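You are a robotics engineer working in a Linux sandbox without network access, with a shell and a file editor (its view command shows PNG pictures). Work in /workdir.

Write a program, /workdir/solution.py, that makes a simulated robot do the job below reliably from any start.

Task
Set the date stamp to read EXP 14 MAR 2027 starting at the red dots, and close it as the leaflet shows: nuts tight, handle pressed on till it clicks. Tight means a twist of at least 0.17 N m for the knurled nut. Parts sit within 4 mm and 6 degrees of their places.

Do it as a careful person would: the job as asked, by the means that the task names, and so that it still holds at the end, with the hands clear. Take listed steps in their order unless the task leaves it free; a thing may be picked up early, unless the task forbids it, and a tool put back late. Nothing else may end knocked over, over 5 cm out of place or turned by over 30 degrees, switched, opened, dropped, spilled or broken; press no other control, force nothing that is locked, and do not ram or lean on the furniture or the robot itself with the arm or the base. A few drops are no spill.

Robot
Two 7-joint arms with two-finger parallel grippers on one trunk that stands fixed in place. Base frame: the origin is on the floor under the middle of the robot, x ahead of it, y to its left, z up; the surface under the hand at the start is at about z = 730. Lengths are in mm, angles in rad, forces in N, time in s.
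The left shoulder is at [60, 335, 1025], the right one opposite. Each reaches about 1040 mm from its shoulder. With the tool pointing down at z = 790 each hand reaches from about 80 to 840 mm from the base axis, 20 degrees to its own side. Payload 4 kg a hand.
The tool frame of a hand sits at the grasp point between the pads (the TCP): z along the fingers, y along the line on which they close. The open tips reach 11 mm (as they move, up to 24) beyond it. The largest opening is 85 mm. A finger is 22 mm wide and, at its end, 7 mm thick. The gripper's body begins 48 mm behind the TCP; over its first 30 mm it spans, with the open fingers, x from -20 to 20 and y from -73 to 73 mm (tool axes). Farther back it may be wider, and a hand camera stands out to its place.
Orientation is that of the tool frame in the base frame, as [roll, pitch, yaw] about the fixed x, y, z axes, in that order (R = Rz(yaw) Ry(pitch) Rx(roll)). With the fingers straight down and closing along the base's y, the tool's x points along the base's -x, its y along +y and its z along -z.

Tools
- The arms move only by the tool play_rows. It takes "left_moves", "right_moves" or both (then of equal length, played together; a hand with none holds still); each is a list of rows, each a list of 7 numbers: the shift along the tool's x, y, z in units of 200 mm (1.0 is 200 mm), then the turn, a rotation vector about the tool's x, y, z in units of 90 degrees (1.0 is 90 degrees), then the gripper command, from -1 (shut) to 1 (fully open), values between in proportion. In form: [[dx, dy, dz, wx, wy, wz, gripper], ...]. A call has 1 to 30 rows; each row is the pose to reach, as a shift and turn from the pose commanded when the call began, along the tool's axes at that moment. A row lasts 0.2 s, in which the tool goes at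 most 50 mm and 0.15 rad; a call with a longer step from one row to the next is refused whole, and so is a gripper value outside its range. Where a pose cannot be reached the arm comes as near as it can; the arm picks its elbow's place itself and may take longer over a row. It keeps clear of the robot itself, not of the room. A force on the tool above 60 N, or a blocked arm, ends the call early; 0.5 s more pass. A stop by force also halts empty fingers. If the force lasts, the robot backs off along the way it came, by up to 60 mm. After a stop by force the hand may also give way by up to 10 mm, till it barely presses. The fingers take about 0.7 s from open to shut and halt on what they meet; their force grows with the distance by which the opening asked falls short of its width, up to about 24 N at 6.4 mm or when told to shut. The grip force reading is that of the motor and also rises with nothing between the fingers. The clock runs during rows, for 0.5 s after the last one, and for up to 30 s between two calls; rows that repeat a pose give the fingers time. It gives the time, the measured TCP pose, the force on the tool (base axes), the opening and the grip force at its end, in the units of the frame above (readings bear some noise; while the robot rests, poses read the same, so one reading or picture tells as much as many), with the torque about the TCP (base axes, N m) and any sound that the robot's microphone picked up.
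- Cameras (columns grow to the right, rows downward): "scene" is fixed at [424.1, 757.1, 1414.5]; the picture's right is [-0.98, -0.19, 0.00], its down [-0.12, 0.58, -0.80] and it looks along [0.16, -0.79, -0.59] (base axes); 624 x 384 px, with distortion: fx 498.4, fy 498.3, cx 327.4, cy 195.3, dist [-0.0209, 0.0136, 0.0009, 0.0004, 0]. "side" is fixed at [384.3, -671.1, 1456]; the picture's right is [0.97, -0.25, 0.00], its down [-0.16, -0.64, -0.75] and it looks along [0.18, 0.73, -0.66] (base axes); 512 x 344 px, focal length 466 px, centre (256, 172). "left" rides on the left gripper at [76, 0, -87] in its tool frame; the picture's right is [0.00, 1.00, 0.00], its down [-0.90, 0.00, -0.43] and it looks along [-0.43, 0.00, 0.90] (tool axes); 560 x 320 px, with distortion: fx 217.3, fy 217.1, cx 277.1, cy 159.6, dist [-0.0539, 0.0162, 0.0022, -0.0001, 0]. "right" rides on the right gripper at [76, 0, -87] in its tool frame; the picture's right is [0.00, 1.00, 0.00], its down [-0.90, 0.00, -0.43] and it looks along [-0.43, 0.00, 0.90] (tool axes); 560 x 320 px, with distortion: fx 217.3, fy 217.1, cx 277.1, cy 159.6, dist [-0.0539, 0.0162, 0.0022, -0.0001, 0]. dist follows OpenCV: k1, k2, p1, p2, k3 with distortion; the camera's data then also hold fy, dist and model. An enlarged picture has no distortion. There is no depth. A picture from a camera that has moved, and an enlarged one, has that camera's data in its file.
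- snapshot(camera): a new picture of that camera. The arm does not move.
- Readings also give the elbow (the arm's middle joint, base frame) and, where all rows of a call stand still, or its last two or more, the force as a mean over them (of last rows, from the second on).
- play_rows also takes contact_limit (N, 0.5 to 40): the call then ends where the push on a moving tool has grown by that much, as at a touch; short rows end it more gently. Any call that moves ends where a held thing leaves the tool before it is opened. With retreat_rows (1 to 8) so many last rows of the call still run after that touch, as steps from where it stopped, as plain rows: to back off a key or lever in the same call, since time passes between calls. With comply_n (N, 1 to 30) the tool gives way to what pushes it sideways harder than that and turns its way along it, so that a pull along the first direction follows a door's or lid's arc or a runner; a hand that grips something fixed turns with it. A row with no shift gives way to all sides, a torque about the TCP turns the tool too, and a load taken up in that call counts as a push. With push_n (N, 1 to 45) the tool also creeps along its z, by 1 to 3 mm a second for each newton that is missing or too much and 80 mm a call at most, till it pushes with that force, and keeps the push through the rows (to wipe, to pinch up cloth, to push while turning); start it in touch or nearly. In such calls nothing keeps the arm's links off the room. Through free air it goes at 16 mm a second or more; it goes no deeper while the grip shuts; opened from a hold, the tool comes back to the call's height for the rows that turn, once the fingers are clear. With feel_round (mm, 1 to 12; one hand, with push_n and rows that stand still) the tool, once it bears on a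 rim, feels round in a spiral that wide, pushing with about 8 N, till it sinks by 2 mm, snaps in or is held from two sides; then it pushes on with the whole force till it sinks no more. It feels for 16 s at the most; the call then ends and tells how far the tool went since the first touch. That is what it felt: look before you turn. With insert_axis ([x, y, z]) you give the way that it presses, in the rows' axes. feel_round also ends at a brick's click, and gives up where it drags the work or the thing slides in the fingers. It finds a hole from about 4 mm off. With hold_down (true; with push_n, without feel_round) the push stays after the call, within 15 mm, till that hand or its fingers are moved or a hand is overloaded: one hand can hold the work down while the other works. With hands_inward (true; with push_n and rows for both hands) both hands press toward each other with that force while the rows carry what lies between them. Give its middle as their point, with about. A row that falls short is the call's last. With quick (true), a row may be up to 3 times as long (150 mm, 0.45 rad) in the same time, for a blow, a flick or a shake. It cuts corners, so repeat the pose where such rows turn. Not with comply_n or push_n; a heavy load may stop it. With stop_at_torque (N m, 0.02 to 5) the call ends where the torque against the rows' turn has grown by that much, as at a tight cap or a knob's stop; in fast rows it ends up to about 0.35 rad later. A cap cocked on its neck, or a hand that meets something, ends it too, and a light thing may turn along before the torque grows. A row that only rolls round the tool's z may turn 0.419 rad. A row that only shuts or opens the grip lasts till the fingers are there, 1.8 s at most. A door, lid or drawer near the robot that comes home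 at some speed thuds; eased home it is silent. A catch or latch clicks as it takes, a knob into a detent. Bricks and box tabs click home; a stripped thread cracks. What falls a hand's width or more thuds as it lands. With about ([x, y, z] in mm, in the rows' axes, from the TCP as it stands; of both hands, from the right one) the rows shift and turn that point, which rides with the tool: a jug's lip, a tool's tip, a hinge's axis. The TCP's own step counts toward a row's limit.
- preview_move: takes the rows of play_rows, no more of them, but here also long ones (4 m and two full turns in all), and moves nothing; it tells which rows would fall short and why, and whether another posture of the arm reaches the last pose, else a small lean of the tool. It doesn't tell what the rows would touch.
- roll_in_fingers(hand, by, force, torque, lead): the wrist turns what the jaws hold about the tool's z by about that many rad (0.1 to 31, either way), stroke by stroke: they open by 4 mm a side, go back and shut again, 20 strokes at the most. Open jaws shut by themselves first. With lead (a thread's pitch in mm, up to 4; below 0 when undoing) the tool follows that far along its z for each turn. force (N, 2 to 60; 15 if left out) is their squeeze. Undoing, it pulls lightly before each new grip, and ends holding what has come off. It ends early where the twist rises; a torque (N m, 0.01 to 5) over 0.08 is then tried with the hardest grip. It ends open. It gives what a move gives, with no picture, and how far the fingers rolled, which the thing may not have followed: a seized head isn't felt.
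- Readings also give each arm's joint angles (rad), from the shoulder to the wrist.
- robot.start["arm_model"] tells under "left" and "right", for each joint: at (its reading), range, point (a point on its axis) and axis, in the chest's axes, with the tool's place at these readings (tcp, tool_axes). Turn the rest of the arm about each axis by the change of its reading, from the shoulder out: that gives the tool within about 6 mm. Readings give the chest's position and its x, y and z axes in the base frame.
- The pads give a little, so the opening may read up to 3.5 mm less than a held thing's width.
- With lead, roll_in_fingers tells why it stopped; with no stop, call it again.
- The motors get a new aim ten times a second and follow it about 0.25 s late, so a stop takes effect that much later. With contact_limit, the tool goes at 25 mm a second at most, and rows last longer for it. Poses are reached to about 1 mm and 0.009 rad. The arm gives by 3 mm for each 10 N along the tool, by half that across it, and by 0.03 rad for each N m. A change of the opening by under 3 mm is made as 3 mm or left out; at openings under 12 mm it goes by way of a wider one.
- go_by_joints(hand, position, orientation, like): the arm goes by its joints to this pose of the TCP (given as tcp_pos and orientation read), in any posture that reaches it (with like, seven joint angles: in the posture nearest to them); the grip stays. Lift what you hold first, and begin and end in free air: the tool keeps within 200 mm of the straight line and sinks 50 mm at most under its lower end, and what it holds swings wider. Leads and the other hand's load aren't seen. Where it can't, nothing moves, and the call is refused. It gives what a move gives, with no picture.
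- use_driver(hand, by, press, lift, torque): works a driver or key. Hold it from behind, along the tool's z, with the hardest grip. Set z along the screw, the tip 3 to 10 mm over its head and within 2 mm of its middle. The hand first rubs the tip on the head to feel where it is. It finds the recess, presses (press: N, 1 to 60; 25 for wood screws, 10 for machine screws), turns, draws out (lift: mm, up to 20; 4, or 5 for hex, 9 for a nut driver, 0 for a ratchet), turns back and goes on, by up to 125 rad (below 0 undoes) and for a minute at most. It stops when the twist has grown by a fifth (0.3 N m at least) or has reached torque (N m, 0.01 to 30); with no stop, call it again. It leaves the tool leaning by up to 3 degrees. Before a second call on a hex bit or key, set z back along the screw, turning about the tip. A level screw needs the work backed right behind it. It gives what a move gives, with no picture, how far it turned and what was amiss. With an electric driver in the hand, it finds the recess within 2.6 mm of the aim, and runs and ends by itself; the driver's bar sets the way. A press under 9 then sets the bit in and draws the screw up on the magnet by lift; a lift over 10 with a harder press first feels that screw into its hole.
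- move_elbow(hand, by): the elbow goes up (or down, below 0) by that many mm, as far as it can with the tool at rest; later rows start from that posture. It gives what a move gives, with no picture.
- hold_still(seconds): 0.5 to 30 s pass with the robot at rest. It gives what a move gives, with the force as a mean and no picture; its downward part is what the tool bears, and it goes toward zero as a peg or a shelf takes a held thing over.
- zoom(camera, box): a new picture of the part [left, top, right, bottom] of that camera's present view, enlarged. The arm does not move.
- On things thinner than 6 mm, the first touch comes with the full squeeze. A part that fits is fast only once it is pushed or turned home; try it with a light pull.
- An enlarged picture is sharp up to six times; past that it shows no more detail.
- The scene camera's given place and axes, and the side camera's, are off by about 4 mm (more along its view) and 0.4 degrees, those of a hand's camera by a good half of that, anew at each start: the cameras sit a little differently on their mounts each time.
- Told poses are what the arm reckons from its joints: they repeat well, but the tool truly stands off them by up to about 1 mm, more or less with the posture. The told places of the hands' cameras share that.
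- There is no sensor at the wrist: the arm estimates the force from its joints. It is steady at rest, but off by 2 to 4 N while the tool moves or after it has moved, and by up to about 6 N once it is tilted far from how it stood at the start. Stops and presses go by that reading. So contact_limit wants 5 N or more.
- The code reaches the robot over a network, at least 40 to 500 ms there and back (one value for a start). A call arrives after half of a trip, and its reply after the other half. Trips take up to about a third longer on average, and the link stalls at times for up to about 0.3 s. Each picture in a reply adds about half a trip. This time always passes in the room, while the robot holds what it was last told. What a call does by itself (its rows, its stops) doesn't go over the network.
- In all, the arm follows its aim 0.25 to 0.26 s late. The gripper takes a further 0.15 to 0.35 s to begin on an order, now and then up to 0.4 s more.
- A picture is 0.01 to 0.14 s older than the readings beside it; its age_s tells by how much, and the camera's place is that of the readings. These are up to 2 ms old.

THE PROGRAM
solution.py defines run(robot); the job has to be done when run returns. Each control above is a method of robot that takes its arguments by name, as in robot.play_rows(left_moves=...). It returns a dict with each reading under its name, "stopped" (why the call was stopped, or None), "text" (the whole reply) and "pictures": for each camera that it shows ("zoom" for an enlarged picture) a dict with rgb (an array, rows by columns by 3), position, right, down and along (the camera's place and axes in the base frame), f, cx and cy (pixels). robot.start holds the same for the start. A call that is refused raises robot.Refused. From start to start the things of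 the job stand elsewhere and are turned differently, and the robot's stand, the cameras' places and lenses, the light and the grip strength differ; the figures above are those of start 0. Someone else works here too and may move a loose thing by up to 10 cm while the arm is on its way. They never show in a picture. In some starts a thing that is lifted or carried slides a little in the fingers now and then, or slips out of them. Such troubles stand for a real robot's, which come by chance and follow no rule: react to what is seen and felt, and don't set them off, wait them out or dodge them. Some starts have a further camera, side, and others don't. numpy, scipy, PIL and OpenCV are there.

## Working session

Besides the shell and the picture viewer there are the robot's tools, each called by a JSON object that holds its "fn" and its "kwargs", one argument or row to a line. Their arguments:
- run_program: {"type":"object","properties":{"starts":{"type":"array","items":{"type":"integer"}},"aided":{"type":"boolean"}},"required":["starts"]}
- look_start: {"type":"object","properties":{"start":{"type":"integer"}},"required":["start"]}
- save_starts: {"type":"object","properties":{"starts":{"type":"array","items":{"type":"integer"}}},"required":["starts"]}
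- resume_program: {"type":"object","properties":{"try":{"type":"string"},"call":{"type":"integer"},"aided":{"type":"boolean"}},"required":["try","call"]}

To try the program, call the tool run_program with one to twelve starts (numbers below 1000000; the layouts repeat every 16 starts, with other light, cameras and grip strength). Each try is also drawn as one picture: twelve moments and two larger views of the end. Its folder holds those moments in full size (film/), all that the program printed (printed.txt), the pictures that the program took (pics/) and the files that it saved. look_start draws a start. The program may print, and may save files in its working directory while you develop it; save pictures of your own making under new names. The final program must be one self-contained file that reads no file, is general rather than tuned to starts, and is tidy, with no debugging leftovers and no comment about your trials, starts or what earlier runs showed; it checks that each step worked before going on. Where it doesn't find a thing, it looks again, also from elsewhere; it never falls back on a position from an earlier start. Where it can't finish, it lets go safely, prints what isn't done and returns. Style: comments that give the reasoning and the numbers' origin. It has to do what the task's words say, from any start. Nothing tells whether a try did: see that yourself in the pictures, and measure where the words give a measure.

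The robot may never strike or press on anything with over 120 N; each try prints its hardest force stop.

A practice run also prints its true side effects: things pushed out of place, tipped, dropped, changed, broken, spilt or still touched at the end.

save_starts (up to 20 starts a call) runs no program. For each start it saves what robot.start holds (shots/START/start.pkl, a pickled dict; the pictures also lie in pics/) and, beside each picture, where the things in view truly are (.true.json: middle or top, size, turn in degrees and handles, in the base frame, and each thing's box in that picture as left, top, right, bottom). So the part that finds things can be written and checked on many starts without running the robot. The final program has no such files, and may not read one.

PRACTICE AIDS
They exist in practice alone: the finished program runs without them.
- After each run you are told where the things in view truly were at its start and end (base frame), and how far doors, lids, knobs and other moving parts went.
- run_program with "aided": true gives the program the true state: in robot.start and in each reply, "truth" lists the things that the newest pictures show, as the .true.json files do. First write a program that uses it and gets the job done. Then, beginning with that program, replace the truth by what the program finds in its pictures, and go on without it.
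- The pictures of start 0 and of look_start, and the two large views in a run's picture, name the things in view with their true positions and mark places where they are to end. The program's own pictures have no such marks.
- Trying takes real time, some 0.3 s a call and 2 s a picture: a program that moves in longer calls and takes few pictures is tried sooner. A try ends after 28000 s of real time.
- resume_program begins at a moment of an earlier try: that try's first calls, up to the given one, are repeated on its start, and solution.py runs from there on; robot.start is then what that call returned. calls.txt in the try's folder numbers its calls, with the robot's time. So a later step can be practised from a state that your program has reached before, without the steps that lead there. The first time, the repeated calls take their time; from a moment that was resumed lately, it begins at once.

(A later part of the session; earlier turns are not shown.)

```bash
cd /workdir && cat src/90_job.py
```

```text
# ---------------------------------------------------------------- the job

TEXT = ["EXP", "1", "4", "MAR", "2", "0", "2", "7"]
PLATE_TOP = TYPE_TOP + 10
PITCH = 1.0                      # of the studs' thread; a nut takes about 6.5 turns from its start to the plate
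SNUG, TIGHT = 0.2, 0.45           # N m. A weak grip slips at about 0.35, so only the first is sure to be felt.
TURN = 2 * np.pi


def round_about(step, far):
    """Sideways offsets to try at a hole: a honeycomb, from its middle outwards."""
    points = [step * (i * X + j * carry(turn(Z, np.pi / 3), X)) for i, j in product(range(-4, 5), repeat=2)]
    return sorted((point for point in points if np.linalg.norm(point) < far), key=np.linalg.norm)


class Job(Handler):
    """The leaflet's steps."""

    def __init__(self, robot):
        super().__init__(robot)
        self.turned = dict.fromkeys(STUDS, 0.0)       # how far the nut on each stud has been turned
        self.target = None                            # the part of this step, as it is to sit in the stamp

    def see_frame(self, arm, point):
        """How far the frame is off its reckoned pose round a point, to this camera in this posture.
        That takes in the frame's play in its cradle and the errors of arm and camera, about 1 mm each."""
        things = [thing for thing in self.fitted if thing.kind is not PLATE]
        things += [Thing(arm.held.kind, arm.now @ arm.held.pose)] if arm.held else []
        frame, share = fit_edges([arm.picture(point, 130)], FRAME_EDGES, self.frame, (1, 1, 0, 0, 0, 0.003),
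                                 (2.5, 1.5, 1, 0.8), hiders=[box for thing in things for box in thing.boxes()])
        self.link.log("local", (carry(frame @ inv(self.frame), point) - point).round(2), round(share, 2))  #DBG
        return frame @ inv(self.frame) if share > 0.42 else np.eye(4)

    def line_up(self, kind, place):
        """Fetch a part and bring it over its place (in the frame's axes). Part and frame are measured from
        the same pose, so that the camera's errors cancel. Returns the arm, the tool's pose that puts the
        part there, and the opening to leave it."""
        goal = self.frame @ shift(*place)
        arm = self.fetch(kind, goal)
        reach = self.fit_for(arm, kind, arm.grasp, goal)
        if reach is None:
            raise Missed(f"something is now in the way of fitting the {kind.name}")
        tool, opening = reach
        self.target = Thing(kind, tool @ inv(arm.grasp.pose))
        self.travel(arm, raised(tool, LIFT))
        if not self.see_held(arm):
            raise Missed(f"the {kind.name} has slid in the fingers")
        return arm, self.see_frame(arm, at(goal)) @ self.target.pose @ inv(arm.held.pose), opening

    def lower(self, arm, tool, heights, entered, good, offsets):
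        """Lower the held part towards the tool pose till it touches, taking aim anew at each of the heights.
        Under the height entered its place guides it, so after a touch there it goes on down from where it is.
        Where it sticks higher than good, lift it a little and try the next of the offsets (frame's axes)."""
        for offset in offsets:
            aim = shift(*self.frame[:3, :3] @ offset) @ tool
            for height in heights:
                if arm.steer(raised(aim, height), 6, contact_limit=TOUCH)["stopped"]:
                    break
            else:
                arm.steer(raised(aim, -1.5), 3, contact_limit=TOUCH)
            before, proud = np.inf, arm.now[2, 3] - tool[2, 3]
            self.link.log("seat", (inv(self.frame)[:3, :3] @ (at(arm.now) - at(aim))).round(2), np.round(offset, 1))  #DBG
            while 2.5 < proud < min(entered, before - 0.7):
                arm.slide(-(proud + 1.5) * Z, 3, contact_limit=TOUCH)
                before, proud = proud, arm.now[2, 3] - tool[2, 3]
                self.link.log("follow", round(proud, 1))  #DBG
            if proud < good:
                return
            arm.slide(6 * Z)
            heights = [proud + 2.5] + [height for height in heights if height < proud]
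        raise Missed(f"the {arm.held.kind.name} does not go into its place")

    def leave(self, arm, opening):
        self.let_go(arm, opening)
        self.fitted.append(self.target)

    def not_fitted(self, why):
        """Strike the part last left off the list of those fitted, to be looked for."""
        thing = self.fitted.pop()
        self.lost_at = at(thing.pose)
        return Missed(f"the {thing.kind.name} {why}")

    def leave_in_slot(self, arm, tool, opening):
        """Let go of a part and see that it sits where the tool pose was to put it. The touch has told its height."""
        kind, goal = arm.held.kind, tool @ arm.held.pose
        self.leave(arm, opening)
        seen = refit([self.close_up(arm, kind, goal)], kind, goal, (2, 0.5, 0, 0, 0, 0), self.frame[:3, :3])
        self.link.log("check", seen and ((inv(self.frame)[:3, :3] @ (at(seen.pose) - at(goal))).round(2), round(seen.match, 2)))  #DBG
        if seen is None or gap(seen.pose, goal) > 4:
            raise self.not_fitted("does not sit in its place")

    def set_block(self, kind, x):
        """Lower a block into the slot 3.5 mm short of its place, then slide it up to its neighbour.
        Its foot has only 0.5 mm to spare between the ledges, and stops 4.5 mm too high on them."""
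        arm, tool, opening = self.line_up(kind, (x, 0, TYPE_TOP - 16.5))
        self.lower(arm, tool, (34, 22, 14.5, 7.5), 0, 3,
                   [(3.5, y, 0) for y in (0, 0.5, -0.5)] + [(6, y, 0) for y in (0, 1, -1, 1.6, -1.6)])
        along = self.frame[:3, 0]
        arm.slide(0.8 * Z + ((at(tool) - at(arm.now)) @ along - 1.2) * along, 2, contact_limit=TOUCH)
        self.link.log("slid", (inv(self.frame)[:3, :3] @ (at(arm.now) - at(tool))).round(2))  #DBG
        self.leave_in_slot(arm, tool, opening)

    def set_wedge(self, x):
        """Its tapered foot finds the gap along the slot. Across it there is 0.9 mm to spare, and a miss
        stops 13 mm too high, on the frame."""
        arm, tool, opening = self.line_up(WEDGE, (x, 0, TYPE_TOP - 14))
        self.lower(arm, tool, (31, 24, 17, 14.5), 11.5, 2.5,
                   [(dx, dy, 0) for dx in (0, 1.5, -1.5) for dy in (0, -0.9, 0.9, -1.7, 1.7)])
        arm.slide(0.3 * Z)
        self.leave_in_slot(arm, tool, opening)

    def set_plate(self):
        """Its holes pass the studs' thin tips easily, but have only 0.7 mm to spare from 10.5 mm above its place."""
        arm, tool, opening = self.line_up(PLATE, (0, 0, TYPE_TOP + 5))
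        self.lower(arm, tool, (36, 26, 19, 13), 9, 2.5, round_about(0.9, 2.5))
        self.leave(arm, opening)

    def set_nut(self, x):
        """Lower a nut over the stud's plain tip (16 mm above its place) to the thread's start (6.5 mm), and run it
        most of the way down. Once over the tip it is not lifted again: it could bind and take the frame along."""
        if self.target not in self.fitted:
            arm, tool, opening = self.line_up(NUT, (x, 0, PLATE_TOP + 6.5))
            self.lower(arm, tool, (30, 23, 18), 14.7, 14.7, round_about(1.2, 3.3))
            self.leave(arm, opening)
        self.screw(x, 5, SNUG)

    def go_over(self, place, opening):
        """Bring a hand over a place (frame's axes), as upright as its reach allows.
        Returns the arm and the tool's pose with the fingertips at that place."""
        point = carry(self.frame, place)
        for tilt, arm in product((0, 2, 3, 4, 8, 12), self.by_turn()):
            away = np.degrees(np.arctan2(*(point - arm.shoulder)[1::-1]))
            tool = backed(shift(*point) @ aimed(away + 180, tilt), fingertip(opening))
            if arm.posture(tool) is not None and arm.posture(raised(tool, 25)) is not None:
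                self.travel(arm, raised(tool, 25))
                arm.set_fingers(opening)
                self.link.log("over", arm.name, place, tilt)  #DBG
                return arm, self.see_frame(arm, point) @ tool
        raise Trouble("the stamp is out of reach")

    def screw(self, x, most, torque):
        """Turn the nut on a stud till it has made most turns in all or takes this torque; returns whether it does.
        With their tips 4 mm over the plate the pads cover the nut all its way down."""
        arm, tool = self.go_over((x, 0, PLATE_TOP + 4), 34)
        tips, stops = carry(tool, fingertip(34) * Z), 0
        # noise can look like a twist, so a stop counts only if the fingers are stopped again at once
        while stops < 2 and self.turned[x] < most * TURN - 0.2:
            aim = shift(*tips - carry(arm.now, fingertip(34) * Z)) @ arm.now
            if gap(aim, arm.now) > 1 and arm.steer(aim, 5, contact_limit=TOUCH)["stopped"]:
                rolled, why = 0, "the fingers do not get round it"
            else:
                rolled, why = arm.roll(min(2 * TURN, most * TURN - self.turned[x]), torque, PITCH)
            self.turned[x] += rolled
            self.link.log("rolled", x, torque, rolled, round(self.turned[x] / TURN, 2), why[:60])  #DBG
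            if why and not re.search("twist|too hard", why):
                raise Missed(f"a nut cannot be turned: {why}") if self.turned[x] else self.not_fitted("is not on its stud")
            stops = 0 if not why else stops + 1 if rolled < 1.5 else 1
        arm.slide(25 * Z, 10)
        if stops == 2 and self.turned[x] < 4 * TURN:
            raise Missed("a nut sticks before it has reached the plate")
        return stops == 2

    def tighten(self):
        """Tighten the nuts by turns, as one nut drawn down alone would lever the plate up at the other:
        first till each takes more than the 0.17 N m asked for, then as much harder as the grip allows."""
        for x in STUDS[::-1]:
            if not self.screw(x, max(11, self.turned[x] / TURN + 1), SNUG):
                raise Trouble("a nut does not come tight")
        for x in STUDS[::-1]:
            self.screw(x, self.turned[x] / TURN + 1.25, TIGHT)

    def set_handle(self):
        """Lower the handle over the pin (16 mm above its place) till it rests, 1.4 mm short of home. Then press
        on its top with the shut fingers, ever harder till it clicks; push fits take up to 45 N."""
        if self.target not in self.fitted:
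            arm, tool, opening = self.line_up(HANDLE, (0, 0, PLATE_TOP + 34.5))
            self.link.sounds = []
            self.lower(arm, tool, (30, 24, 19), 14, 10, round_about(1.2, 3.3))
            self.leave(arm, opening)
        arm, tool = self.go_over((0, 0, PLATE_TOP + 69), 0)
        arm.steer(raised(tool, 14), contact_limit=TOUCH)
        # the arm gives, so its aim has to lie well under the top for a touch to be felt
        if not arm.steer(raised(tool, -12), 2, contact_limit=TOUCH)["stopped"]:
            raise self.not_fitted("does not stand on the pin")
        for force in (15, 25, 35, 45):
            if not self.clicked():
                arm.play([arm.order] * 8, push_n=force)
                self.link.log("pressed", force, round(arm.now[2, 3] - tool[2, 3], 1))  #DBG
        arm.slide(30 * Z, 10)
        if not self.clicked():
            raise Missed("the handle did not click")

    def clicked(self):
        return any("snap" in sound or "click" in sound for sound in self.link.sounds)

    def look_round(self):
        self.find_frame()
        self.survey_board()

    def steps(self):
        """What is to be done, in the leaflet's order."""
        steps, end = [("finding the parts", self.look_round)], -SLOT_END + 0.3
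        for name in TEXT:
            half = BLOCKS[name].half[0]
            steps.append((f"the block {name}", partial(self.set_block, BLOCKS[name], end + half)))
            end += 2 * half
        steps += [("the wedge", partial(self.set_wedge, (end + SLOT_END) / 2)), ("the plate", self.set_plate)]
        steps += [(f"the {which} nut", partial(self.set_nut, x)) for which, x in zip(("first", "second"), STUDS)]
        return steps + [("tightening the nuts", self.tighten), ("the handle", self.set_handle)]

    def attempt(self, step):
        """Do a step, backing off and starting it afresh after each miss."""
        self.misses, self.target = [], None
        self.unbar()
        for tries in range(10):
            try:
                if tries:
                    self.back_off()
                return step()
            except (Missed, self.link.robot.Refused) as miss:
                print(f"Setback: {miss}.")
                self.link.log("MISSED", miss)  #DBG
        raise Trouble("ten tries did not do it")

    def stand_clear(self):
        """Put down what is held and take the hand at work away."""
        with suppress(Trouble, self.link.robot.Refused):
            self.back_off()
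        with suppress(Trouble, self.link.robot.Refused):
            if self.active:
                self.park(self.active)
#DBG<

    def checkpoint(self, done):
        import pickle
        robot, logf = self.link.robot, self.link.logf
        self.link.robot = self.link.logf = None
        names = {id(k): n for n, k in KINDS.items()}
        state = dict(done=done, turned=self.turned, calls=self.link.calls, frame=self.frame, active=self.active and self.active.name,
                     arms=[{k: v for k, v in vars(a).items() if k not in ("link", "held", "grasp")} for a in self.arms],
                     things=[(names[id(t.kind)], t.pose) for t in self.things], fitted=[(names[id(t.kind)], t.pose) for t in self.fitted])
        pickle.dump(state, open(f"ck{done:02d}.pkl", "wb"))
        self.link.robot, self.link.logf = robot, logf
        self.link.log(f"== done {done} at call {self.link.calls}")


KINDS = {**BLOCKS, "t14": TIPPED[0], "t28": TIPPED[1], "wedge": WEDGE, "nut": NUT, "handle": HANDLE, "plate": PLATE}


def restore(robot, file=None):
    import pickle, glob
    if file is None:      # the checkpoint whose hands stand where the robot's do
        def far(f):
            s = pickle.load(open(f, "rb"))
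            return sum(np.linalg.norm(at(a["order"]) - robot.start[a["name"] + "_tcp_pos"]) for a in s["arms"])
        file = min([f for r in open("/workdir/resume.txt").read().split() for f in glob.glob(f"/workdir/runs/{r}/ck*.pkl")], key=far)
    s = pickle.load(open(file, "rb"))
    job = Job.__new__(Job)
    job.link = Link(robot)
    job.link.calls = s["calls"]
    job.arms = []
    for a in s["arms"]:
        arm = Arm.__new__(Arm)
        vars(arm).update(dict(aloft=0), **a)
        vars(arm).update(barred=[], link=job.link, held=None, grasp=None)
        job.arms.append(arm)
    job.frame, job.lost_at, job.misses, job.margin, job.lay = s["frame"], None, [], MARGIN, None
    job.turned = s.get("turned", dict.fromkeys(STUDS, 0.0))
    job.active = next((a for a in job.arms if a.name == s["active"]), None)
    job.things, job.fitted = ([Thing(KINDS[n], t) for n, t in s[k]] for k in ("things", "fitted"))
    job.link.log("restored", file)
    return job, s["done"]
#DBG>


def run(robot):
    job, done = restore(robot) if robot.start["clock"] > 0 else (None, -1)  #DBG
    if job is None:  #DBG
        job = Job(robot)  #DBG
    job = Job(robot)  #FINAL
    steps = job.steps()
    total, steps = len(steps), steps[done + 1:]  #DBG
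    try:
        while steps:
            job.attempt(steps[0][1])
            steps.pop(0)
            job.checkpoint(total - len(steps) - 1)  #DBG
        print("The stamp is set to EXP 14 MAR 2027 and closed.")
    except Trouble as trouble:
        print(f"Stopped: {trouble}. Not done: {', '.join(name for name, _ in steps)}.")
    job.stand_clear()
```

{"fn": "run_program", "kwargs": {
  "starts": [116,117,118,119,120,121,122,123,124,125,126,127],
  "aided": false
}}

```text
start 116: the program ran to its end; ended at 1766 s after 727 calls; force stops 0; side effects: none; picture: runs/041_start116/film.png
truly, at the start (base frame, mm): expiry type block middle [793.0, -115.0, 758.0], turned -163.0 degrees; figure one type block middle [298.0, -142.0, 758.0], turned -145.0 degrees; figure four type block middle [505.0, -85.0, 758.0], turned 70.0 degrees; march type block middle [449.0, -126.0, 758.0], turned 177.0 degrees; figure two type block middle [763.0, 48.0, 758.0], turned -112.0 degrees; figure zero type block middle [668.0, 90.0, 758.0], turned 123.0 degrees; figure two type block middle [632.0, -46.0, 758.0], turned 81.0 degrees; figure seven type block middle [333.0, 48.0, 758.0], turned -88.0 degrees; brass wedge middle [739.0, -137.0, 756.0], turned -171.0 degrees; clear back plate middle [575.0, 140.0, 755.0], turned 0.0 degrees; knurled nut middle [314.0, 191.0, 748.0], turned 148.0 degrees; knurled nut middle [411.0, 60.0, 748.0], turned 68.0 degrees; stamp handle middle [739.0, 101.0, 757.0], turned -155.0 degrees; leaflet middle [575.0, 284.0, 875.0], turned 0.0 degrees; figure five type block middle [540.0, -85.0, 758.0], turned 3.0 degrees; green work board middle [575.0, 120.0, 740.0], turned 0.0 degrees
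truly, at the end (base frame, mm): expiry type block middle [511.0, 46.0, 760.0], turned 0.0 degrees; figure one type block middle [532.0, 46.0, 760.0], turned -1.0 degrees; figure four type block middle [546.0, 46.0, 760.0], turned -1.0 degrees; march type block middle [567.0, 45.0, 760.0], turned -1.0 degrees; figure two type block middle [617.0, 45.0, 760.0], turned 0.0 degrees; figure zero type block middle [603.0, 46.0, 760.0], turned 0.0 degrees; figure two type block middle [589.0, 45.0, 760.0], turned 0.0 degrees; figure seven type block middle [631.0, 46.0, 760.0], turned 0.0 degrees; brass wedge middle [646.0, 45.0, 763.0], turned 0.0 degrees; clear back plate middle [575.0, 46.0, 790.0], turned 0.0 degrees; knurled nut middle [669.0, 45.0, 793.0], turned 66.0 degrees; knurled nut middle [481.0, 46.0, 794.0], turned 70.0 degrees; stamp handle middle [575.0, 46.0, 822.0], turned -83.0 degrees; leaflet middle [575.0, 284.0, 875.0], turned 0.0 degrees; door lever middle [-12.0, 572.0, 1021.0], turned to -0.0 degrees (shut 0.0, open 40.0)
truly, parts that move: door lever turns from 0 (shut) to 40 (open) degrees: -0 at the start, -0 to -0 on the way, -0 at the end
Setback: the wedge has moved.
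Setback: the wedge does not go into its place.
Setback: the wedge does not go into its place.
Setback: the left arm found no clear way.
Setback: the handle has moved.
The stamp is set to EXP 14 MAR 2027 and closed.

start 117: the program ran to its end; ended at 1600 s after 597 calls; force stops 0; side effects: none; picture: runs/041_start117/film.png
truly, at the start (base frame, mm): expiry type block middle [605.0, 16.0, 758.0], turned -95.0 degrees; figure one type block middle [717.0, 120.0, 758.0], turned 144.0 degrees; figure four type block middle [651.0, -42.0, 758.0], turned -161.0 degrees; march type block middle [608.0, 208.0, 758.0], turned 74.0 degrees; figure two type block middle [498.0, -310.0, 758.0], turned -131.0 degrees; figure zero type block middle [715.0, -179.0, 758.0], turned -107.0 degrees; figure two type block middle [628.0, 67.0, 758.0], turned 89.0 degrees; figure seven type block middle [512.0, -15.0, 758.0], turned 167.0 degrees; brass wedge middle [497.0, -266.0, 756.0], turned 54.0 degrees; clear back plate middle [790.0, -25.0, 755.0], turned -90.0 degrees; knurled nut middle [725.0, 274.0, 748.0], turned 64.0 degrees; knurled nut middle [736.0, 173.0, 748.0], turned 25.0 degrees; stamp handle middle [711.0, -239.0, 757.0], turned 56.0 degrees; may type block middle [555.0, -190.0, 758.0], turned -95.0 degrees; figure three type block middle [645.0, -265.0, 758.0], turned -90.0 degrees; figure five type block middle [565.0, 10.0, 758.0], turned -87.0 degrees
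truly, at the end (base frame, mm): expiry type block middle [695.0, 38.0, 760.0], turned -90.0 degrees; figure one type block middle [695.0, 17.0, 760.0], turned -90.0 degrees; figure four type block middle [695.0, 3.0, 760.0], turned -91.0 degrees; march type block middle [694.0, -18.0, 760.0], turned -90.0 degrees; figure two type block middle [695.0, -68.0, 760.0], turned -91.0 degrees; figure zero type block middle [695.0, -54.0, 760.0], turned -91.0 degrees; figure two type block middle [694.0, -40.0, 760.0], turned -91.0 degrees; figure seven type block middle [695.0, -82.0, 760.0], turned -91.0 degrees; brass wedge middle [694.0, -96.0, 763.0], turned 89.0 degrees; clear back plate middle [695.0, -26.0, 790.0], turned -91.0 degrees; knurled nut middle [694.0, -120.0, 793.0], turned 19.0 degrees; knurled nut middle [696.0, 68.0, 794.0], turned 28.0 degrees; stamp handle middle [695.0, -26.0, 822.0], turned 168.0 degrees
Setback: the wedge left the fingers.
Setback: the nut left the fingers.
The stamp is set to EXP 14 MAR 2027 and closed.

start 118: the program ran to its end; ended at 1370 s after 473 calls; force stops 0; side effects: none; picture: runs/041_start118/film.png
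truly, at the start (base frame, mm): expiry type block middle [641.0, -48.0, 758.0], turned -38.0 degrees; figure one type block middle [640.0, 173.0, 758.0], turned -131.0 degrees; figure four type block middle [650.0, 77.0, 758.0], turned -167.0 degrees; march type block middle [581.0, 46.0, 758.0], turned 112.0 degrees; figure two type block middle [654.0, -118.0, 758.0], turned -148.0 degrees; figure zero type block middle [628.0, 38.0, 758.0], turned 9.0 degrees; figure two type block middle [743.0, 205.0, 758.0], turned -81.0 degrees; figure seven type block middle [523.0, 255.0, 758.0], turned -156.0 degrees; brass wedge middle [640.0, -204.0, 756.0], turned -40.0 degrees; clear back plate middle [790.0, 75.0, 755.0], turned -90.0 degrees; knurled nut middle [754.0, 354.0, 748.0], turned -104.0 degrees; knurled nut middle [790.0, 306.0, 748.0], turned 74.0 degrees; stamp handle middle [706.0, -172.0, 757.0], turned -99.0 degrees; figure five type block middle [565.0, 110.0, 758.0], turned -87.0 degrees; may type block middle [555.0, -90.0, 758.0], turned -95.0 degrees; figure three type block middle [645.0, -165.0, 758.0], turned -90.0 degrees
truly, at the end (base frame, mm): expiry type block middle [695.0, 138.0, 760.0], turned -90.0 degrees; figure one type block middle [695.0, 117.0, 760.0], turned -90.0 degrees; figure four type block middle [694.0, 103.0, 760.0], turned -90.0 degrees; march type block middle [695.0, 82.0, 760.0], turned -90.0 degrees; figure two type block middle [694.0, 33.0, 760.0], turned -90.0 degrees; figure zero type block middle [694.0, 47.0, 760.0], turned -90.0 degrees; figure two type block middle [694.0, 61.0, 760.0], turned -90.0 degrees; figure seven type block middle [694.0, 19.0, 760.0], turned -90.0 degrees; brass wedge middle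 [695.0, 4.0, 763.0], turned -90.0 degrees; clear back plate middle [695.0, 74.0, 790.0], turned -91.0 degrees; knurled nut middle [694.0, -19.0, 793.0], turned -161.0 degrees; knurled nut middle [695.0, 169.0, 794.0], turned 65.0 degrees; stamp handle middle [695.0, 74.0, 822.0], turned -14.0 degrees
The stamp is set to EXP 14 MAR 2027 and closed.

start 119: the program ran to its end; ended at 1638 s after 581 calls; force stops 0; side effects: none; picture: runs/041_start119/film.png
truly, at the start (base frame, mm): expiry type block middle [500.0, -111.0, 758.0], turned -58.0 degrees; figure one type block middle [614.0, 44.0, 758.0], turned -41.0 degrees; figure four type block middle [798.0, 136.0, 758.0], turned -38.0 degrees; march type block middle [595.0, 133.0, 758.0], turned -9.0 degrees; figure two type block middle [743.0, -169.0, 758.0], turned -2.0 degrees; figure zero type block middle [704.0, -157.0, 758.0], turned -179.0 degrees; figure two type block middle [499.0, 33.0, 758.0], turned 38.0 degrees; figure seven type block middle [639.0, 141.0, 758.0], turned -20.0 degrees; brass wedge middle [654.0, 214.0, 756.0], turned 50.0 degrees; clear back plate middle [790.0, -25.0, 755.0], turned -90.0 degrees; knurled nut middle [724.0, 222.0, 748.0], turned 75.0 degrees; knurled nut middle [748.0, 71.0, 748.0], turned -7.0 degrees; stamp handle middle [751.0, -260.0, 757.0], turned 124.0 degrees; may type block middle [555.0, -190.0, 758.0], turned -95.0 degrees; figure five type block middle [565.0, 10.0, 758.0], turned -87.0 degrees; figure three type block middle [645.0, -265.0, 758.0], turned -90.0 degrees
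truly, at the end (base frame, mm): expiry type block middle [695.0, 39.0, 760.0], turned -90.0 degrees; figure one type block middle [695.0, 18.0, 760.0], turned -90.0 degrees; figure four type block middle [696.0, 4.0, 760.0], turned -90.0 degrees; march type block middle [695.0, -17.0, 760.0], turned -90.0 degrees; figure two type block middle [695.0, -38.0, 760.0], turned -90.0 degrees; figure zero type block middle [695.0, -52.0, 760.0], turned -90.0 degrees; figure two type block middle [694.0, -66.0, 760.0], turned -90.0 degrees; figure seven type block middle [695.0, -80.0, 760.0], turned -90.0 degrees; brass wedge middle [695.0, -95.0, 763.0], turned -90.0 degrees; clear back plate middle [696.0, -24.0, 790.0], turned -91.0 degrees; knurled nut middle [695.0, -119.0, 793.0], turned 26.0 degrees; knurled nut middle [696.0, 69.0, 794.0], turned 30.0 degrees; stamp handle middle [696.0, -25.0, 822.0], turned 177.0 degrees
Setback: the MAR has moved.
The stamp is set to EXP 14 MAR 2027 and closed.

start 120: the program ran to its end; ended at 583 s after 310 calls; force stops 0; side effects: none; picture: runs/041_start120/film.png
truly, at the start (base frame, mm): expiry type block middle [625.0, -116.0, 758.0], turned 45.0 degrees; figure one type block middle [503.0, 197.0, 758.0], turned 144.0 degrees; figure four type block middle [702.0, -368.0, 737.0], turned -123.0 degrees; march type block middle [792.0, 161.0, 758.0], turned 97.0 degrees; figure two type block middle [718.0, -305.0, 758.0], turned -119.0 degrees; figure zero type block middle [515.0, -165.0, 758.0], turned 154.0 degrees; figure two type block middle [498.0, 255.0, 758.0], turned -114.0 degrees; figure seven type block middle [580.0, 189.0, 758.0], turned 20.0 degrees; brass wedge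 middle [582.0, 69.0, 756.0], turned 156.0 degrees; clear back plate middle [790.0, -25.0, 755.0], turned -90.0 degrees; knurled nut middle [781.0, 260.0, 748.0], turned 176.0 degrees; knurled nut middle [727.0, 180.0, 748.0], turned -132.0 degrees; stamp handle middle [757.0, -255.0, 757.0], turned -28.0 degrees; may type block middle [555.0, -190.0, 758.0], turned -95.0 degrees; figure three type block middle [645.0, -265.0, 758.0], turned -90.0 degrees; figure five type block middle [565.0, 10.0, 758.0], turned -87.0 degrees
truly, at the end (base frame, mm): expiry type block middle [695.0, 40.0, 760.0], turned -90.0 degrees; figure one type block middle [696.0, 19.0, 760.0], turned -90.0 degrees; figure four type block middle [702.0, -368.0, 737.0], turned -123.0 degrees; march type block middle [792.0, 161.0, 758.0], turned 97.0 degrees; figure two type block middle [718.0, -305.0, 758.0], turned -119.0 degrees; figure zero type block middle [515.0, -165.0, 758.0], turned 154.0 degrees; figure two type block middle [498.0, 255.0, 758.0], turned -114.0 degrees; figure seven type block middle [580.0, 189.0, 758.0], turned 20.0 degrees; brass wedge middle [582.0, 69.0, 756.0], turned 156.0 degrees; clear back plate middle [790.0, -25.0, 755.0], turned -90.0 degrees; knurled nut middle [781.0, 260.0, 748.0], turned 176.0 degrees; knurled nut middle [727.0, 180.0, 748.0], turned -132.0 degrees; stamp handle middle [757.0, -255.0, 757.0], turned -28.0 degrees
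Setback: the tipped block is not where it was.
Stopped: no 4 was found. Not done: the block 4, the block MAR, the block 2, the block 0, the block 2, the block 7, the wedge, the plate, the first nut, the second nut, tightening the nuts, the handle.

start 121: the program ran to its end; ended at 1684 s after 558 calls; force stops 0; side effects: none; picture: runs/041_start121/film.png
truly, at the start (base frame, mm): expiry type block middle [651.0, -209.0, 758.0], turned 25.0 degrees; figure one type block middle [574.0, 73.0, 758.0], turned -59.0 degrees; figure four type block middle [711.0, -189.0, 758.0], turned 6.0 degrees; march type block middle [633.0, 217.0, 758.0], turned -165.0 degrees; figure two type block middle [526.0, -201.0, 758.0], turned -42.0 degrees; figure zero type block middle [537.0, -7.0, 758.0], turned -63.0 degrees; figure two type block middle [707.0, 229.0, 758.0], turned 100.0 degrees; figure seven type block middle [585.0, 342.0, 758.0], turned 79.0 degrees; brass wedge middle [728.0, -126.0, 756.0], turned -178.0 degrees; clear back plate middle [774.0, 75.0, 755.0], turned -89.0 degrees; knurled nut middle [727.0, 361.0, 748.0], turned 153.0 degrees; knurled nut middle [718.0, 300.0, 748.0], turned -120.0 degrees; stamp handle middle [779.0, -140.0, 757.0], turned -132.0 degrees; may type block middle [555.0, -90.0, 758.0], turned -95.0 degrees; figure three type block middle [645.0, -165.0, 758.0], turned -90.0 degrees; figure five type block middle [565.0, 110.0, 758.0], turned -87.0 degrees
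truly, at the end (base frame, mm): expiry type block middle [696.0, 139.0, 760.0], turned -90.0 degrees; figure one type block middle [696.0, 118.0, 760.0], turned -90.0 degrees; figure four type block middle [695.0, 104.0, 760.0], turned -90.0 degrees; march type block middle [695.0, 83.0, 760.0], turned -90.0 degrees; figure two type block middle [696.0, 33.0, 760.0], turned -90.0 degrees; figure zero type block middle [695.0, 47.0, 760.0], turned -90.0 degrees; figure two type block middle [695.0, 61.0, 760.0], turned -90.0 degrees; figure seven type block middle [695.0, 19.0, 760.0], turned -90.0 degrees; brass wedge middle [696.0, 5.0, 763.0], turned -90.0 degrees; clear back plate middle [696.0, 75.0, 790.0], turned -90.0 degrees; knurled nut middle [695.0, -19.0, 793.0], turned 103.0 degrees; knurled nut middle [696.0, 169.0, 794.0], turned -126.0 degrees; stamp handle middle [696.0, 75.0, 822.0], turned -127.0 degrees
Setback: the 1 left the fingers.
The stamp is set to EXP 14 MAR 2027 and closed.

start 122: the program ran to its end; ended at 25 s after 20 calls; force stops 0; side effects: none; picture: runs/041_start122/film.png
truly, at the start (base frame, mm): expiry type block middle [607.0, -300.0, 746.0], turned 66.0 degrees; figure one type block middle [635.0, 311.0, 758.0], turned 81.0 degrees; figure four type block middle [605.0, -164.0, 758.0], turned -162.0 degrees; march type block middle [597.0, 178.0, 758.0], turned 130.0 degrees; figure two type block middle [632.0, 37.0, 758.0], turned 111.0 degrees; figure zero type block middle [503.0, -111.0, 758.0], turned -144.0 degrees; figure two type block middle [634.0, 107.0, 758.0], turned 123.0 degrees; figure seven type block middle [752.0, 147.0, 758.0], turned 104.0 degrees; brass wedge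 middle [565.0, -87.0, 756.0], turned -82.0 degrees; clear back plate middle [799.0, 80.0, 755.0], turned 89.0 degrees; knurled nut middle [817.0, 270.0, 748.0], turned 147.0 degrees; knurled nut middle [713.0, 219.0, 748.0], turned -17.0 degrees; stamp handle middle [739.0, -137.0, 757.0], turned -156.0 degrees; may type block middle [555.0, -140.0, 758.0], turned -95.0 degrees; figure three type block middle [645.0, -215.0, 758.0], turned -90.0 degrees; figure five type block middle [565.0, 60.0, 758.0], turned -87.0 degrees
truly, at the end (base frame, mm): expiry type block middle [607.0, -300.0, 746.0], turned 66.0 degrees; figure one type block middle [635.0, 311.0, 758.0], turned 81.0 degrees; figure four type block middle [605.0, -164.0, 758.0], turned -162.0 degrees; march type block middle [597.0, 178.0, 758.0], turned 130.0 degrees; figure two type block middle [632.0, 37.0, 758.0], turned 111.0 degrees; figure zero type block middle [503.0, -111.0, 758.0], turned -144.0 degrees; figure two type block middle [634.0, 107.0, 758.0], turned 123.0 degrees; figure seven type block middle [752.0, 147.0, 758.0], turned 104.0 degrees; brass wedge middle [565.0, -87.0, 756.0], turned -82.0 degrees; clear back plate middle [799.0, 80.0, 755.0], turned 89.0 degrees; knurled nut middle [817.0, 270.0, 748.0], turned 147.0 degrees; knurled nut middle [713.0, 219.0, 748.0], turned -17.0 degrees; stamp handle middle [739.0, -137.0, 757.0], turned -156.0 degrees; may type block middle [555.0, -140.0, 758.0], turned -95.0 degrees; figure three type block middle [645.0, -215.0, 758.0], turned -90.0 degrees; figure five type block middle [565.0, 60.0, 758.0], turned -87.0 degrees
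Setback: the left arm found no clear way to its parking place.
Setback: the left arm found no clear way to its parking place.
Setback: the left arm found no clear way to its parking place.
Setback: the left arm found no clear way to its parking place.
Setback: the left arm found no clear way to its parking place.
Setback: the left arm found no clear way to its parking place.
Setback: the left arm found no clear way to its parking place.
Setback: the left arm found no clear way to its parking place.
Setback: the left arm found no clear way to its parking place.
Setback: the left arm found no clear way to its parking place.
Stopped: ten tries did not do it. Not done: finding the parts, the block EXP, the block 1, the block 4, the block MAR, the block 2, the block 0, the block 2, the block 7, the wedge, the plate, the first nut, the second nut, tightening the nuts, the handle.

start 123: the program ran to its end; ended at 1402 s after 516 calls; force stops 0; side effects: none; picture: runs/041_start123/film.png
truly, at the start (base frame, mm): expiry type block middle [450.0, -133.0, 758.0], turned 115.0 degrees; figure one type block middle [344.0, 95.0, 758.0], turned 50.0 degrees; figure four type block middle [342.0, -126.0, 758.0], turned 77.0 degrees; march type block middle [501.0, -128.0, 758.0], turned -121.0 degrees; figure two type block middle [729.0, -133.0, 758.0], turned 39.0 degrees; figure zero type block middle [376.0, 8.0, 758.0], turned 136.0 degrees; figure two type block middle [479.0, 96.0, 758.0], turned 147.0 degrees; figure seven type block middle [597.0, -112.0, 758.0], turned 58.0 degrees; brass wedge middle [878.0, -80.0, 756.0], turned -84.0 degrees; clear back plate middle [575.0, 140.0, 755.0], turned 0.0 degrees; knurled nut middle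 [294.0, 131.0, 748.0], turned 105.0 degrees; knurled nut middle [417.0, 130.0, 748.0], turned -117.0 degrees; stamp handle middle [793.0, 113.0, 757.0], turned 161.0 degrees; leaflet middle [575.0, 284.0, 875.0], turned 0.0 degrees; green work board middle [575.0, 120.0, 740.0], turned 0.0 degrees; figure five type block middle [540.0, -85.0, 758.0], turned 3.0 degrees
truly, at the end (base frame, mm): expiry type block middle [511.0, 46.0, 760.0], turned 0.0 degrees; figure one type block middle [533.0, 46.0, 760.0], turned 0.0 degrees; figure four type block middle [547.0, 45.0, 760.0], turned 0.0 degrees; march type block middle [568.0, 45.0, 760.0], turned 0.0 degrees; figure two type block middle [618.0, 45.0, 760.0], turned 0.0 degrees; figure zero type block middle [603.0, 45.0, 760.0], turned 0.0 degrees; figure two type block middle [589.0, 45.0, 760.0], turned 0.0 degrees; figure seven type block middle [632.0, 45.0, 760.0], turned 0.0 degrees; brass wedge middle [646.0, 44.0, 763.0], turned 180.0 degrees; clear back plate middle [575.0, 46.0, 790.0], turned 0.0 degrees; knurled nut middle [669.0, 45.0, 793.0], turned 111.0 degrees; knurled nut middle [481.0, 46.0, 794.0], turned -110.0 degrees; stamp handle middle [575.0, 46.0, 822.0], turned -84.0 degrees; leaflet middle [575.0, 284.0, 875.0], turned 0.0 degrees; door lever middle [-12.0, 572.0, 1021.0], turned to -0.0 degrees (shut 0.0, open 40.0)
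truly, parts that move: door lever turns from 0 (shut) to 40 (open) degrees: -0 at the start, -0 to -0 on the way, -0 at the end
The stamp is set to EXP 14 MAR 2027 and closed.

start 124: the program ran to its end; ended at 1489 s after 563 calls; force stops 0; side effects: none; picture: runs/041_start124/film.png
truly, at the start (base frame, mm): expiry type block middle [669.0, -75.0, 758.0], turned -38.0 degrees; figure one type block middle [347.0, -9.0, 758.0], turned 160.0 degrees; figure four type block middle [465.0, 12.0, 758.0], turned -79.0 degrees; march type block middle [651.0, -124.0, 758.0], turned -137.0 degrees; figure two type block middle [884.0, 68.0, 758.0], turned -46.0 degrees; figure zero type block middle [512.0, -175.0, 758.0], turned -35.0 degrees; figure two type block middle [445.0, 88.0, 758.0], turned -31.0 degrees; figure seven type block middle [373.0, -118.0, 758.0], turned 34.0 degrees; brass wedge middle [834.0, -100.0, 756.0], turned 155.0 degrees; clear back plate middle [625.0, 90.0, 755.0], turned 0.0 degrees; knurled nut middle [367.0, 120.0, 748.0], turned -59.0 degrees; knurled nut middle [394.0, 47.0, 748.0], turned -175.0 degrees; stamp handle middle [853.0, 24.0, 757.0], turned 159.0 degrees; leaflet middle [625.0, 234.0, 875.0], turned 0.0 degrees; figure five type block middle [590.0, -135.0, 758.0], turned 3.0 degrees; green work board middle [625.0, 70.0, 740.0], turned 0.0 degrees
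truly, at the end (base frame, mm): expiry type block middle [560.0, -6.0, 760.0], turned 0.0 degrees; figure one type block middle [581.0, -5.0, 760.0], turned 0.0 degrees; figure four type block middle [595.0, -5.0, 760.0], turned 0.0 degrees; march type block middle [616.0, -5.0, 760.0], turned 0.0 degrees; figure two type block middle [666.0, -5.0, 760.0], turned 0.0 degrees; figure zero type block middle [651.0, -5.0, 760.0], turned 0.0 degrees; figure two type block middle [637.0, -6.0, 760.0], turned 0.0 degrees; figure seven type block middle [680.0, -5.0, 760.0], turned 0.0 degrees; brass wedge middle [695.0, -6.0, 763.0], turned 180.0 degrees; clear back plate middle [624.0, -5.0, 790.0], turned 0.0 degrees; knurled nut middle [718.0, -5.0, 793.0], turned -72.0 degrees; knurled nut middle [530.0, -5.0, 794.0], turned 168.0 degrees; stamp handle middle [624.0, -5.0, 822.0], turned 65.0 degrees; door lever middle [38.0, 522.0, 1021.0], turned to -0.0 degrees (shut 0.0, open 40.0)
truly, parts that move: door lever turns from 0 (shut) to 40 (open) degrees: -0 at the start, -0 to -0 on the way, -0 at the end
The stamp is set to EXP 14 MAR 2027 and closed.

start 125: the program ran to its end; ended at 1407 s after 578 calls; force stops 0; side effects: none; picture: runs/041_start125/film.png
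truly, at the start (base frame, mm): expiry type block middle [597.0, 27.0, 758.0], turned 9.0 degrees; figure one type block middle [724.0, 136.0, 758.0], turned -80.0 degrees; figure four type block middle [542.0, -133.0, 758.0], turned 76.0 degrees; march type block middle [707.0, 175.0, 758.0], turned 100.0 degrees; figure two type block middle [692.0, -259.0, 758.0], turned -99.0 degrees; figure zero type block middle [511.0, -222.0, 758.0], turned 174.0 degrees; figure two type block middle [567.0, -53.0, 758.0], turned 37.0 degrees; figure seven type block middle [632.0, -180.0, 758.0], turned -110.0 degrees; brass wedge middle [569.0, 119.0, 756.0], turned 168.0 degrees; clear back plate middle [799.0, -266.0, 755.0], turned -89.0 degrees; knurled nut middle [761.0, 177.0, 748.0], turned 133.0 degrees; knurled nut middle [788.0, 96.0, 748.0], turned 110.0 degrees; stamp handle middle [738.0, -299.0, 757.0], turned 156.0 degrees; may type block middle [555.0, -290.0, 758.0], turned -95.0 degrees; figure three type block middle [645.0, -365.0, 758.0], turned -90.0 degrees; figure five type block middle [565.0, -90.0, 758.0], turned -87.0 degrees
truly, at the end (base frame, mm): expiry type block middle [695.0, -62.0, 760.0], turned -90.0 degrees; figure one type block middle [695.0, -83.0, 760.0], turned -90.0 degrees; figure four type block middle [695.0, -97.0, 760.0], turned -90.0 degrees; march type block middle [695.0, -118.0, 760.0], turned -90.0 degrees; figure two type block middle [695.0, -139.0, 760.0], turned -90.0 degrees; figure zero type block middle [696.0, -153.0, 760.0], turned -90.0 degrees; figure two type block middle [695.0, -167.0, 760.0], turned -90.0 degrees; figure seven type block middle [695.0, -181.0, 760.0], turned -90.0 degrees; brass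 wedge middle [696.0, -196.0, 763.0], turned -89.0 degrees; clear back plate middle [696.0, -125.0, 790.0], turned -90.0 degrees; knurled nut middle [696.0, -220.0, 793.0], turned 19.0 degrees; knurled nut middle [696.0, -32.0, 794.0], turned -179.0 degrees; stamp handle middle [696.0, -125.0, 822.0], turned 127.0 degrees
Setback: the nut is not where it was.
The stamp is set to EXP 14 MAR 2027 and closed.

start 126: the program ran to its end; ended at 1857 s after 752 calls; force stops 0; side effects: none; picture: runs/041_start126/film.png
truly, at the start (base frame, mm): expiry type block middle [787.0, -149.0, 758.0], turned -12.0 degrees; figure one type block middle [682.0, 273.0, 758.0], turned -5.0 degrees; figure four type block middle [499.0, 10.0, 758.0], turned 113.0 degrees; march type block middle [637.0, 39.0, 758.0], turned -27.0 degrees; figure two type block middle [562.0, 77.0, 758.0], turned -21.0 degrees; figure zero type block middle [504.0, 223.0, 758.0], turned -23.0 degrees; figure two type block middle [741.0, 158.0, 758.0], turned -122.0 degrees; figure seven type block middle [711.0, 354.0, 758.0], turned 29.0 degrees; brass wedge middle [712.0, -206.0, 756.0], turned -129.0 degrees; clear back plate middle [790.0, 75.0, 755.0], turned -90.0 degrees; knurled nut middle [727.0, 261.0, 748.0], turned -20.0 degrees; knurled nut middle [743.0, 212.0, 748.0], turned -155.0 degrees; stamp handle middle [724.0, -161.0, 757.0], turned -53.0 degrees; may type block middle [555.0, -90.0, 758.0], turned -95.0 degrees; figure five type block middle [565.0, 110.0, 758.0], turned -87.0 degrees; figure three type block middle [645.0, -165.0, 758.0], turned -90.0 degrees
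truly, at the end (base frame, mm): expiry type block middle [696.0, 139.0, 760.0], turned -90.0 degrees; figure one type block middle [696.0, 118.0, 760.0], turned -90.0 degrees; figure four type block middle [695.0, 104.0, 760.0], turned -90.0 degrees; march type block middle [696.0, 83.0, 760.0], turned -90.0 degrees; figure two type block middle [695.0, 33.0, 760.0], turned -90.0 degrees; figure zero type block middle [696.0, 47.0, 760.0], turned -90.0 degrees; figure two type block middle [695.0, 62.0, 760.0], turned -90.0 degrees; figure seven type block middle [696.0, 19.0, 760.0], turned -90.0 degrees; brass wedge middle [695.0, 4.0, 763.0], turned -91.0 degrees; clear back plate middle [696.0, 74.0, 790.0], turned -90.0 degrees; knurled nut middle [695.0, -19.0, 793.0], turned -56.0 degrees; knurled nut middle [696.0, 169.0, 794.0], turned -166.0 degrees; stamp handle middle [696.0, 74.0, 822.0], turned 51.0 degrees
Setback: the wedge is not where it was.
Setback: the wedge does not look the same from other sides.
Setback: the handle has slid in the fingers.
The stamp is set to EXP 14 MAR 2027 and closed.

start 127: the program ran to its end; ended at 1361 s after 524 calls; force stops 0; side effects: none; picture: runs/041_start127/film.png
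truly, at the start (base frame, mm): expiry type block middle [637.0, -37.0, 758.0], turned 102.0 degrees; figure one type block middle [753.0, 320.0, 758.0], turned 128.0 degrees; figure four type block middle [534.0, 194.0, 758.0], turned 54.0 degrees; march type block middle [803.0, 168.0, 758.0], turned 56.0 degrees; figure two type block middle [610.0, -179.0, 758.0], turned -6.0 degrees; figure zero type block middle [511.0, -49.0, 758.0], turned -46.0 degrees; figure two type block middle [603.0, 134.0, 758.0], turned 172.0 degrees; figure seven type block middle [589.0, 253.0, 758.0], turned -57.0 degrees; brass wedge middle [650.0, 27.0, 756.0], turned -133.0 degrees; clear back plate middle [790.0, 25.0, 755.0], turned -90.0 degrees; knurled nut middle [717.0, 176.0, 748.0], turned 86.0 degrees; knurled nut middle [745.0, 88.0, 748.0], turned -165.0 degrees; stamp handle middle [739.0, -115.0, 757.0], turned 135.0 degrees; may type block middle [555.0, -140.0, 758.0], turned -95.0 degrees; figure three type block middle [645.0, -215.0, 758.0], turned -90.0 degrees; figure five type block middle [565.0, 60.0, 758.0], turned -87.0 degrees
truly, at the end (base frame, mm): expiry type block middle [695.0, 89.0, 760.0], turned -90.0 degrees; figure one type block middle [695.0, 68.0, 760.0], turned -90.0 degrees; figure four type block middle [695.0, 54.0, 760.0], turned -90.0 degrees; march type block middle [695.0, 33.0, 760.0], turned -90.0 degrees; figure two type block middle [694.0, -16.0, 760.0], turned -90.0 degrees; figure zero type block middle [694.0, -2.0, 760.0], turned -90.0 degrees; figure two type block middle [694.0, 12.0, 760.0], turned -90.0 degrees; figure seven type block middle [694.0, -30.0, 760.0], turned -90.0 degrees; brass wedge middle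 [694.0, -46.0, 763.0], turned -91.0 degrees; clear back plate middle [695.0, 24.0, 790.0], turned -91.0 degrees; knurled nut middle [694.0, -69.0, 793.0], turned 14.0 degrees; knurled nut middle [695.0, 119.0, 794.0], turned -122.0 degrees; stamp handle middle [695.0, 24.0, 822.0], turned 146.0 degrees
The stamp is set to EXP 14 MAR 2027 and closed.
```

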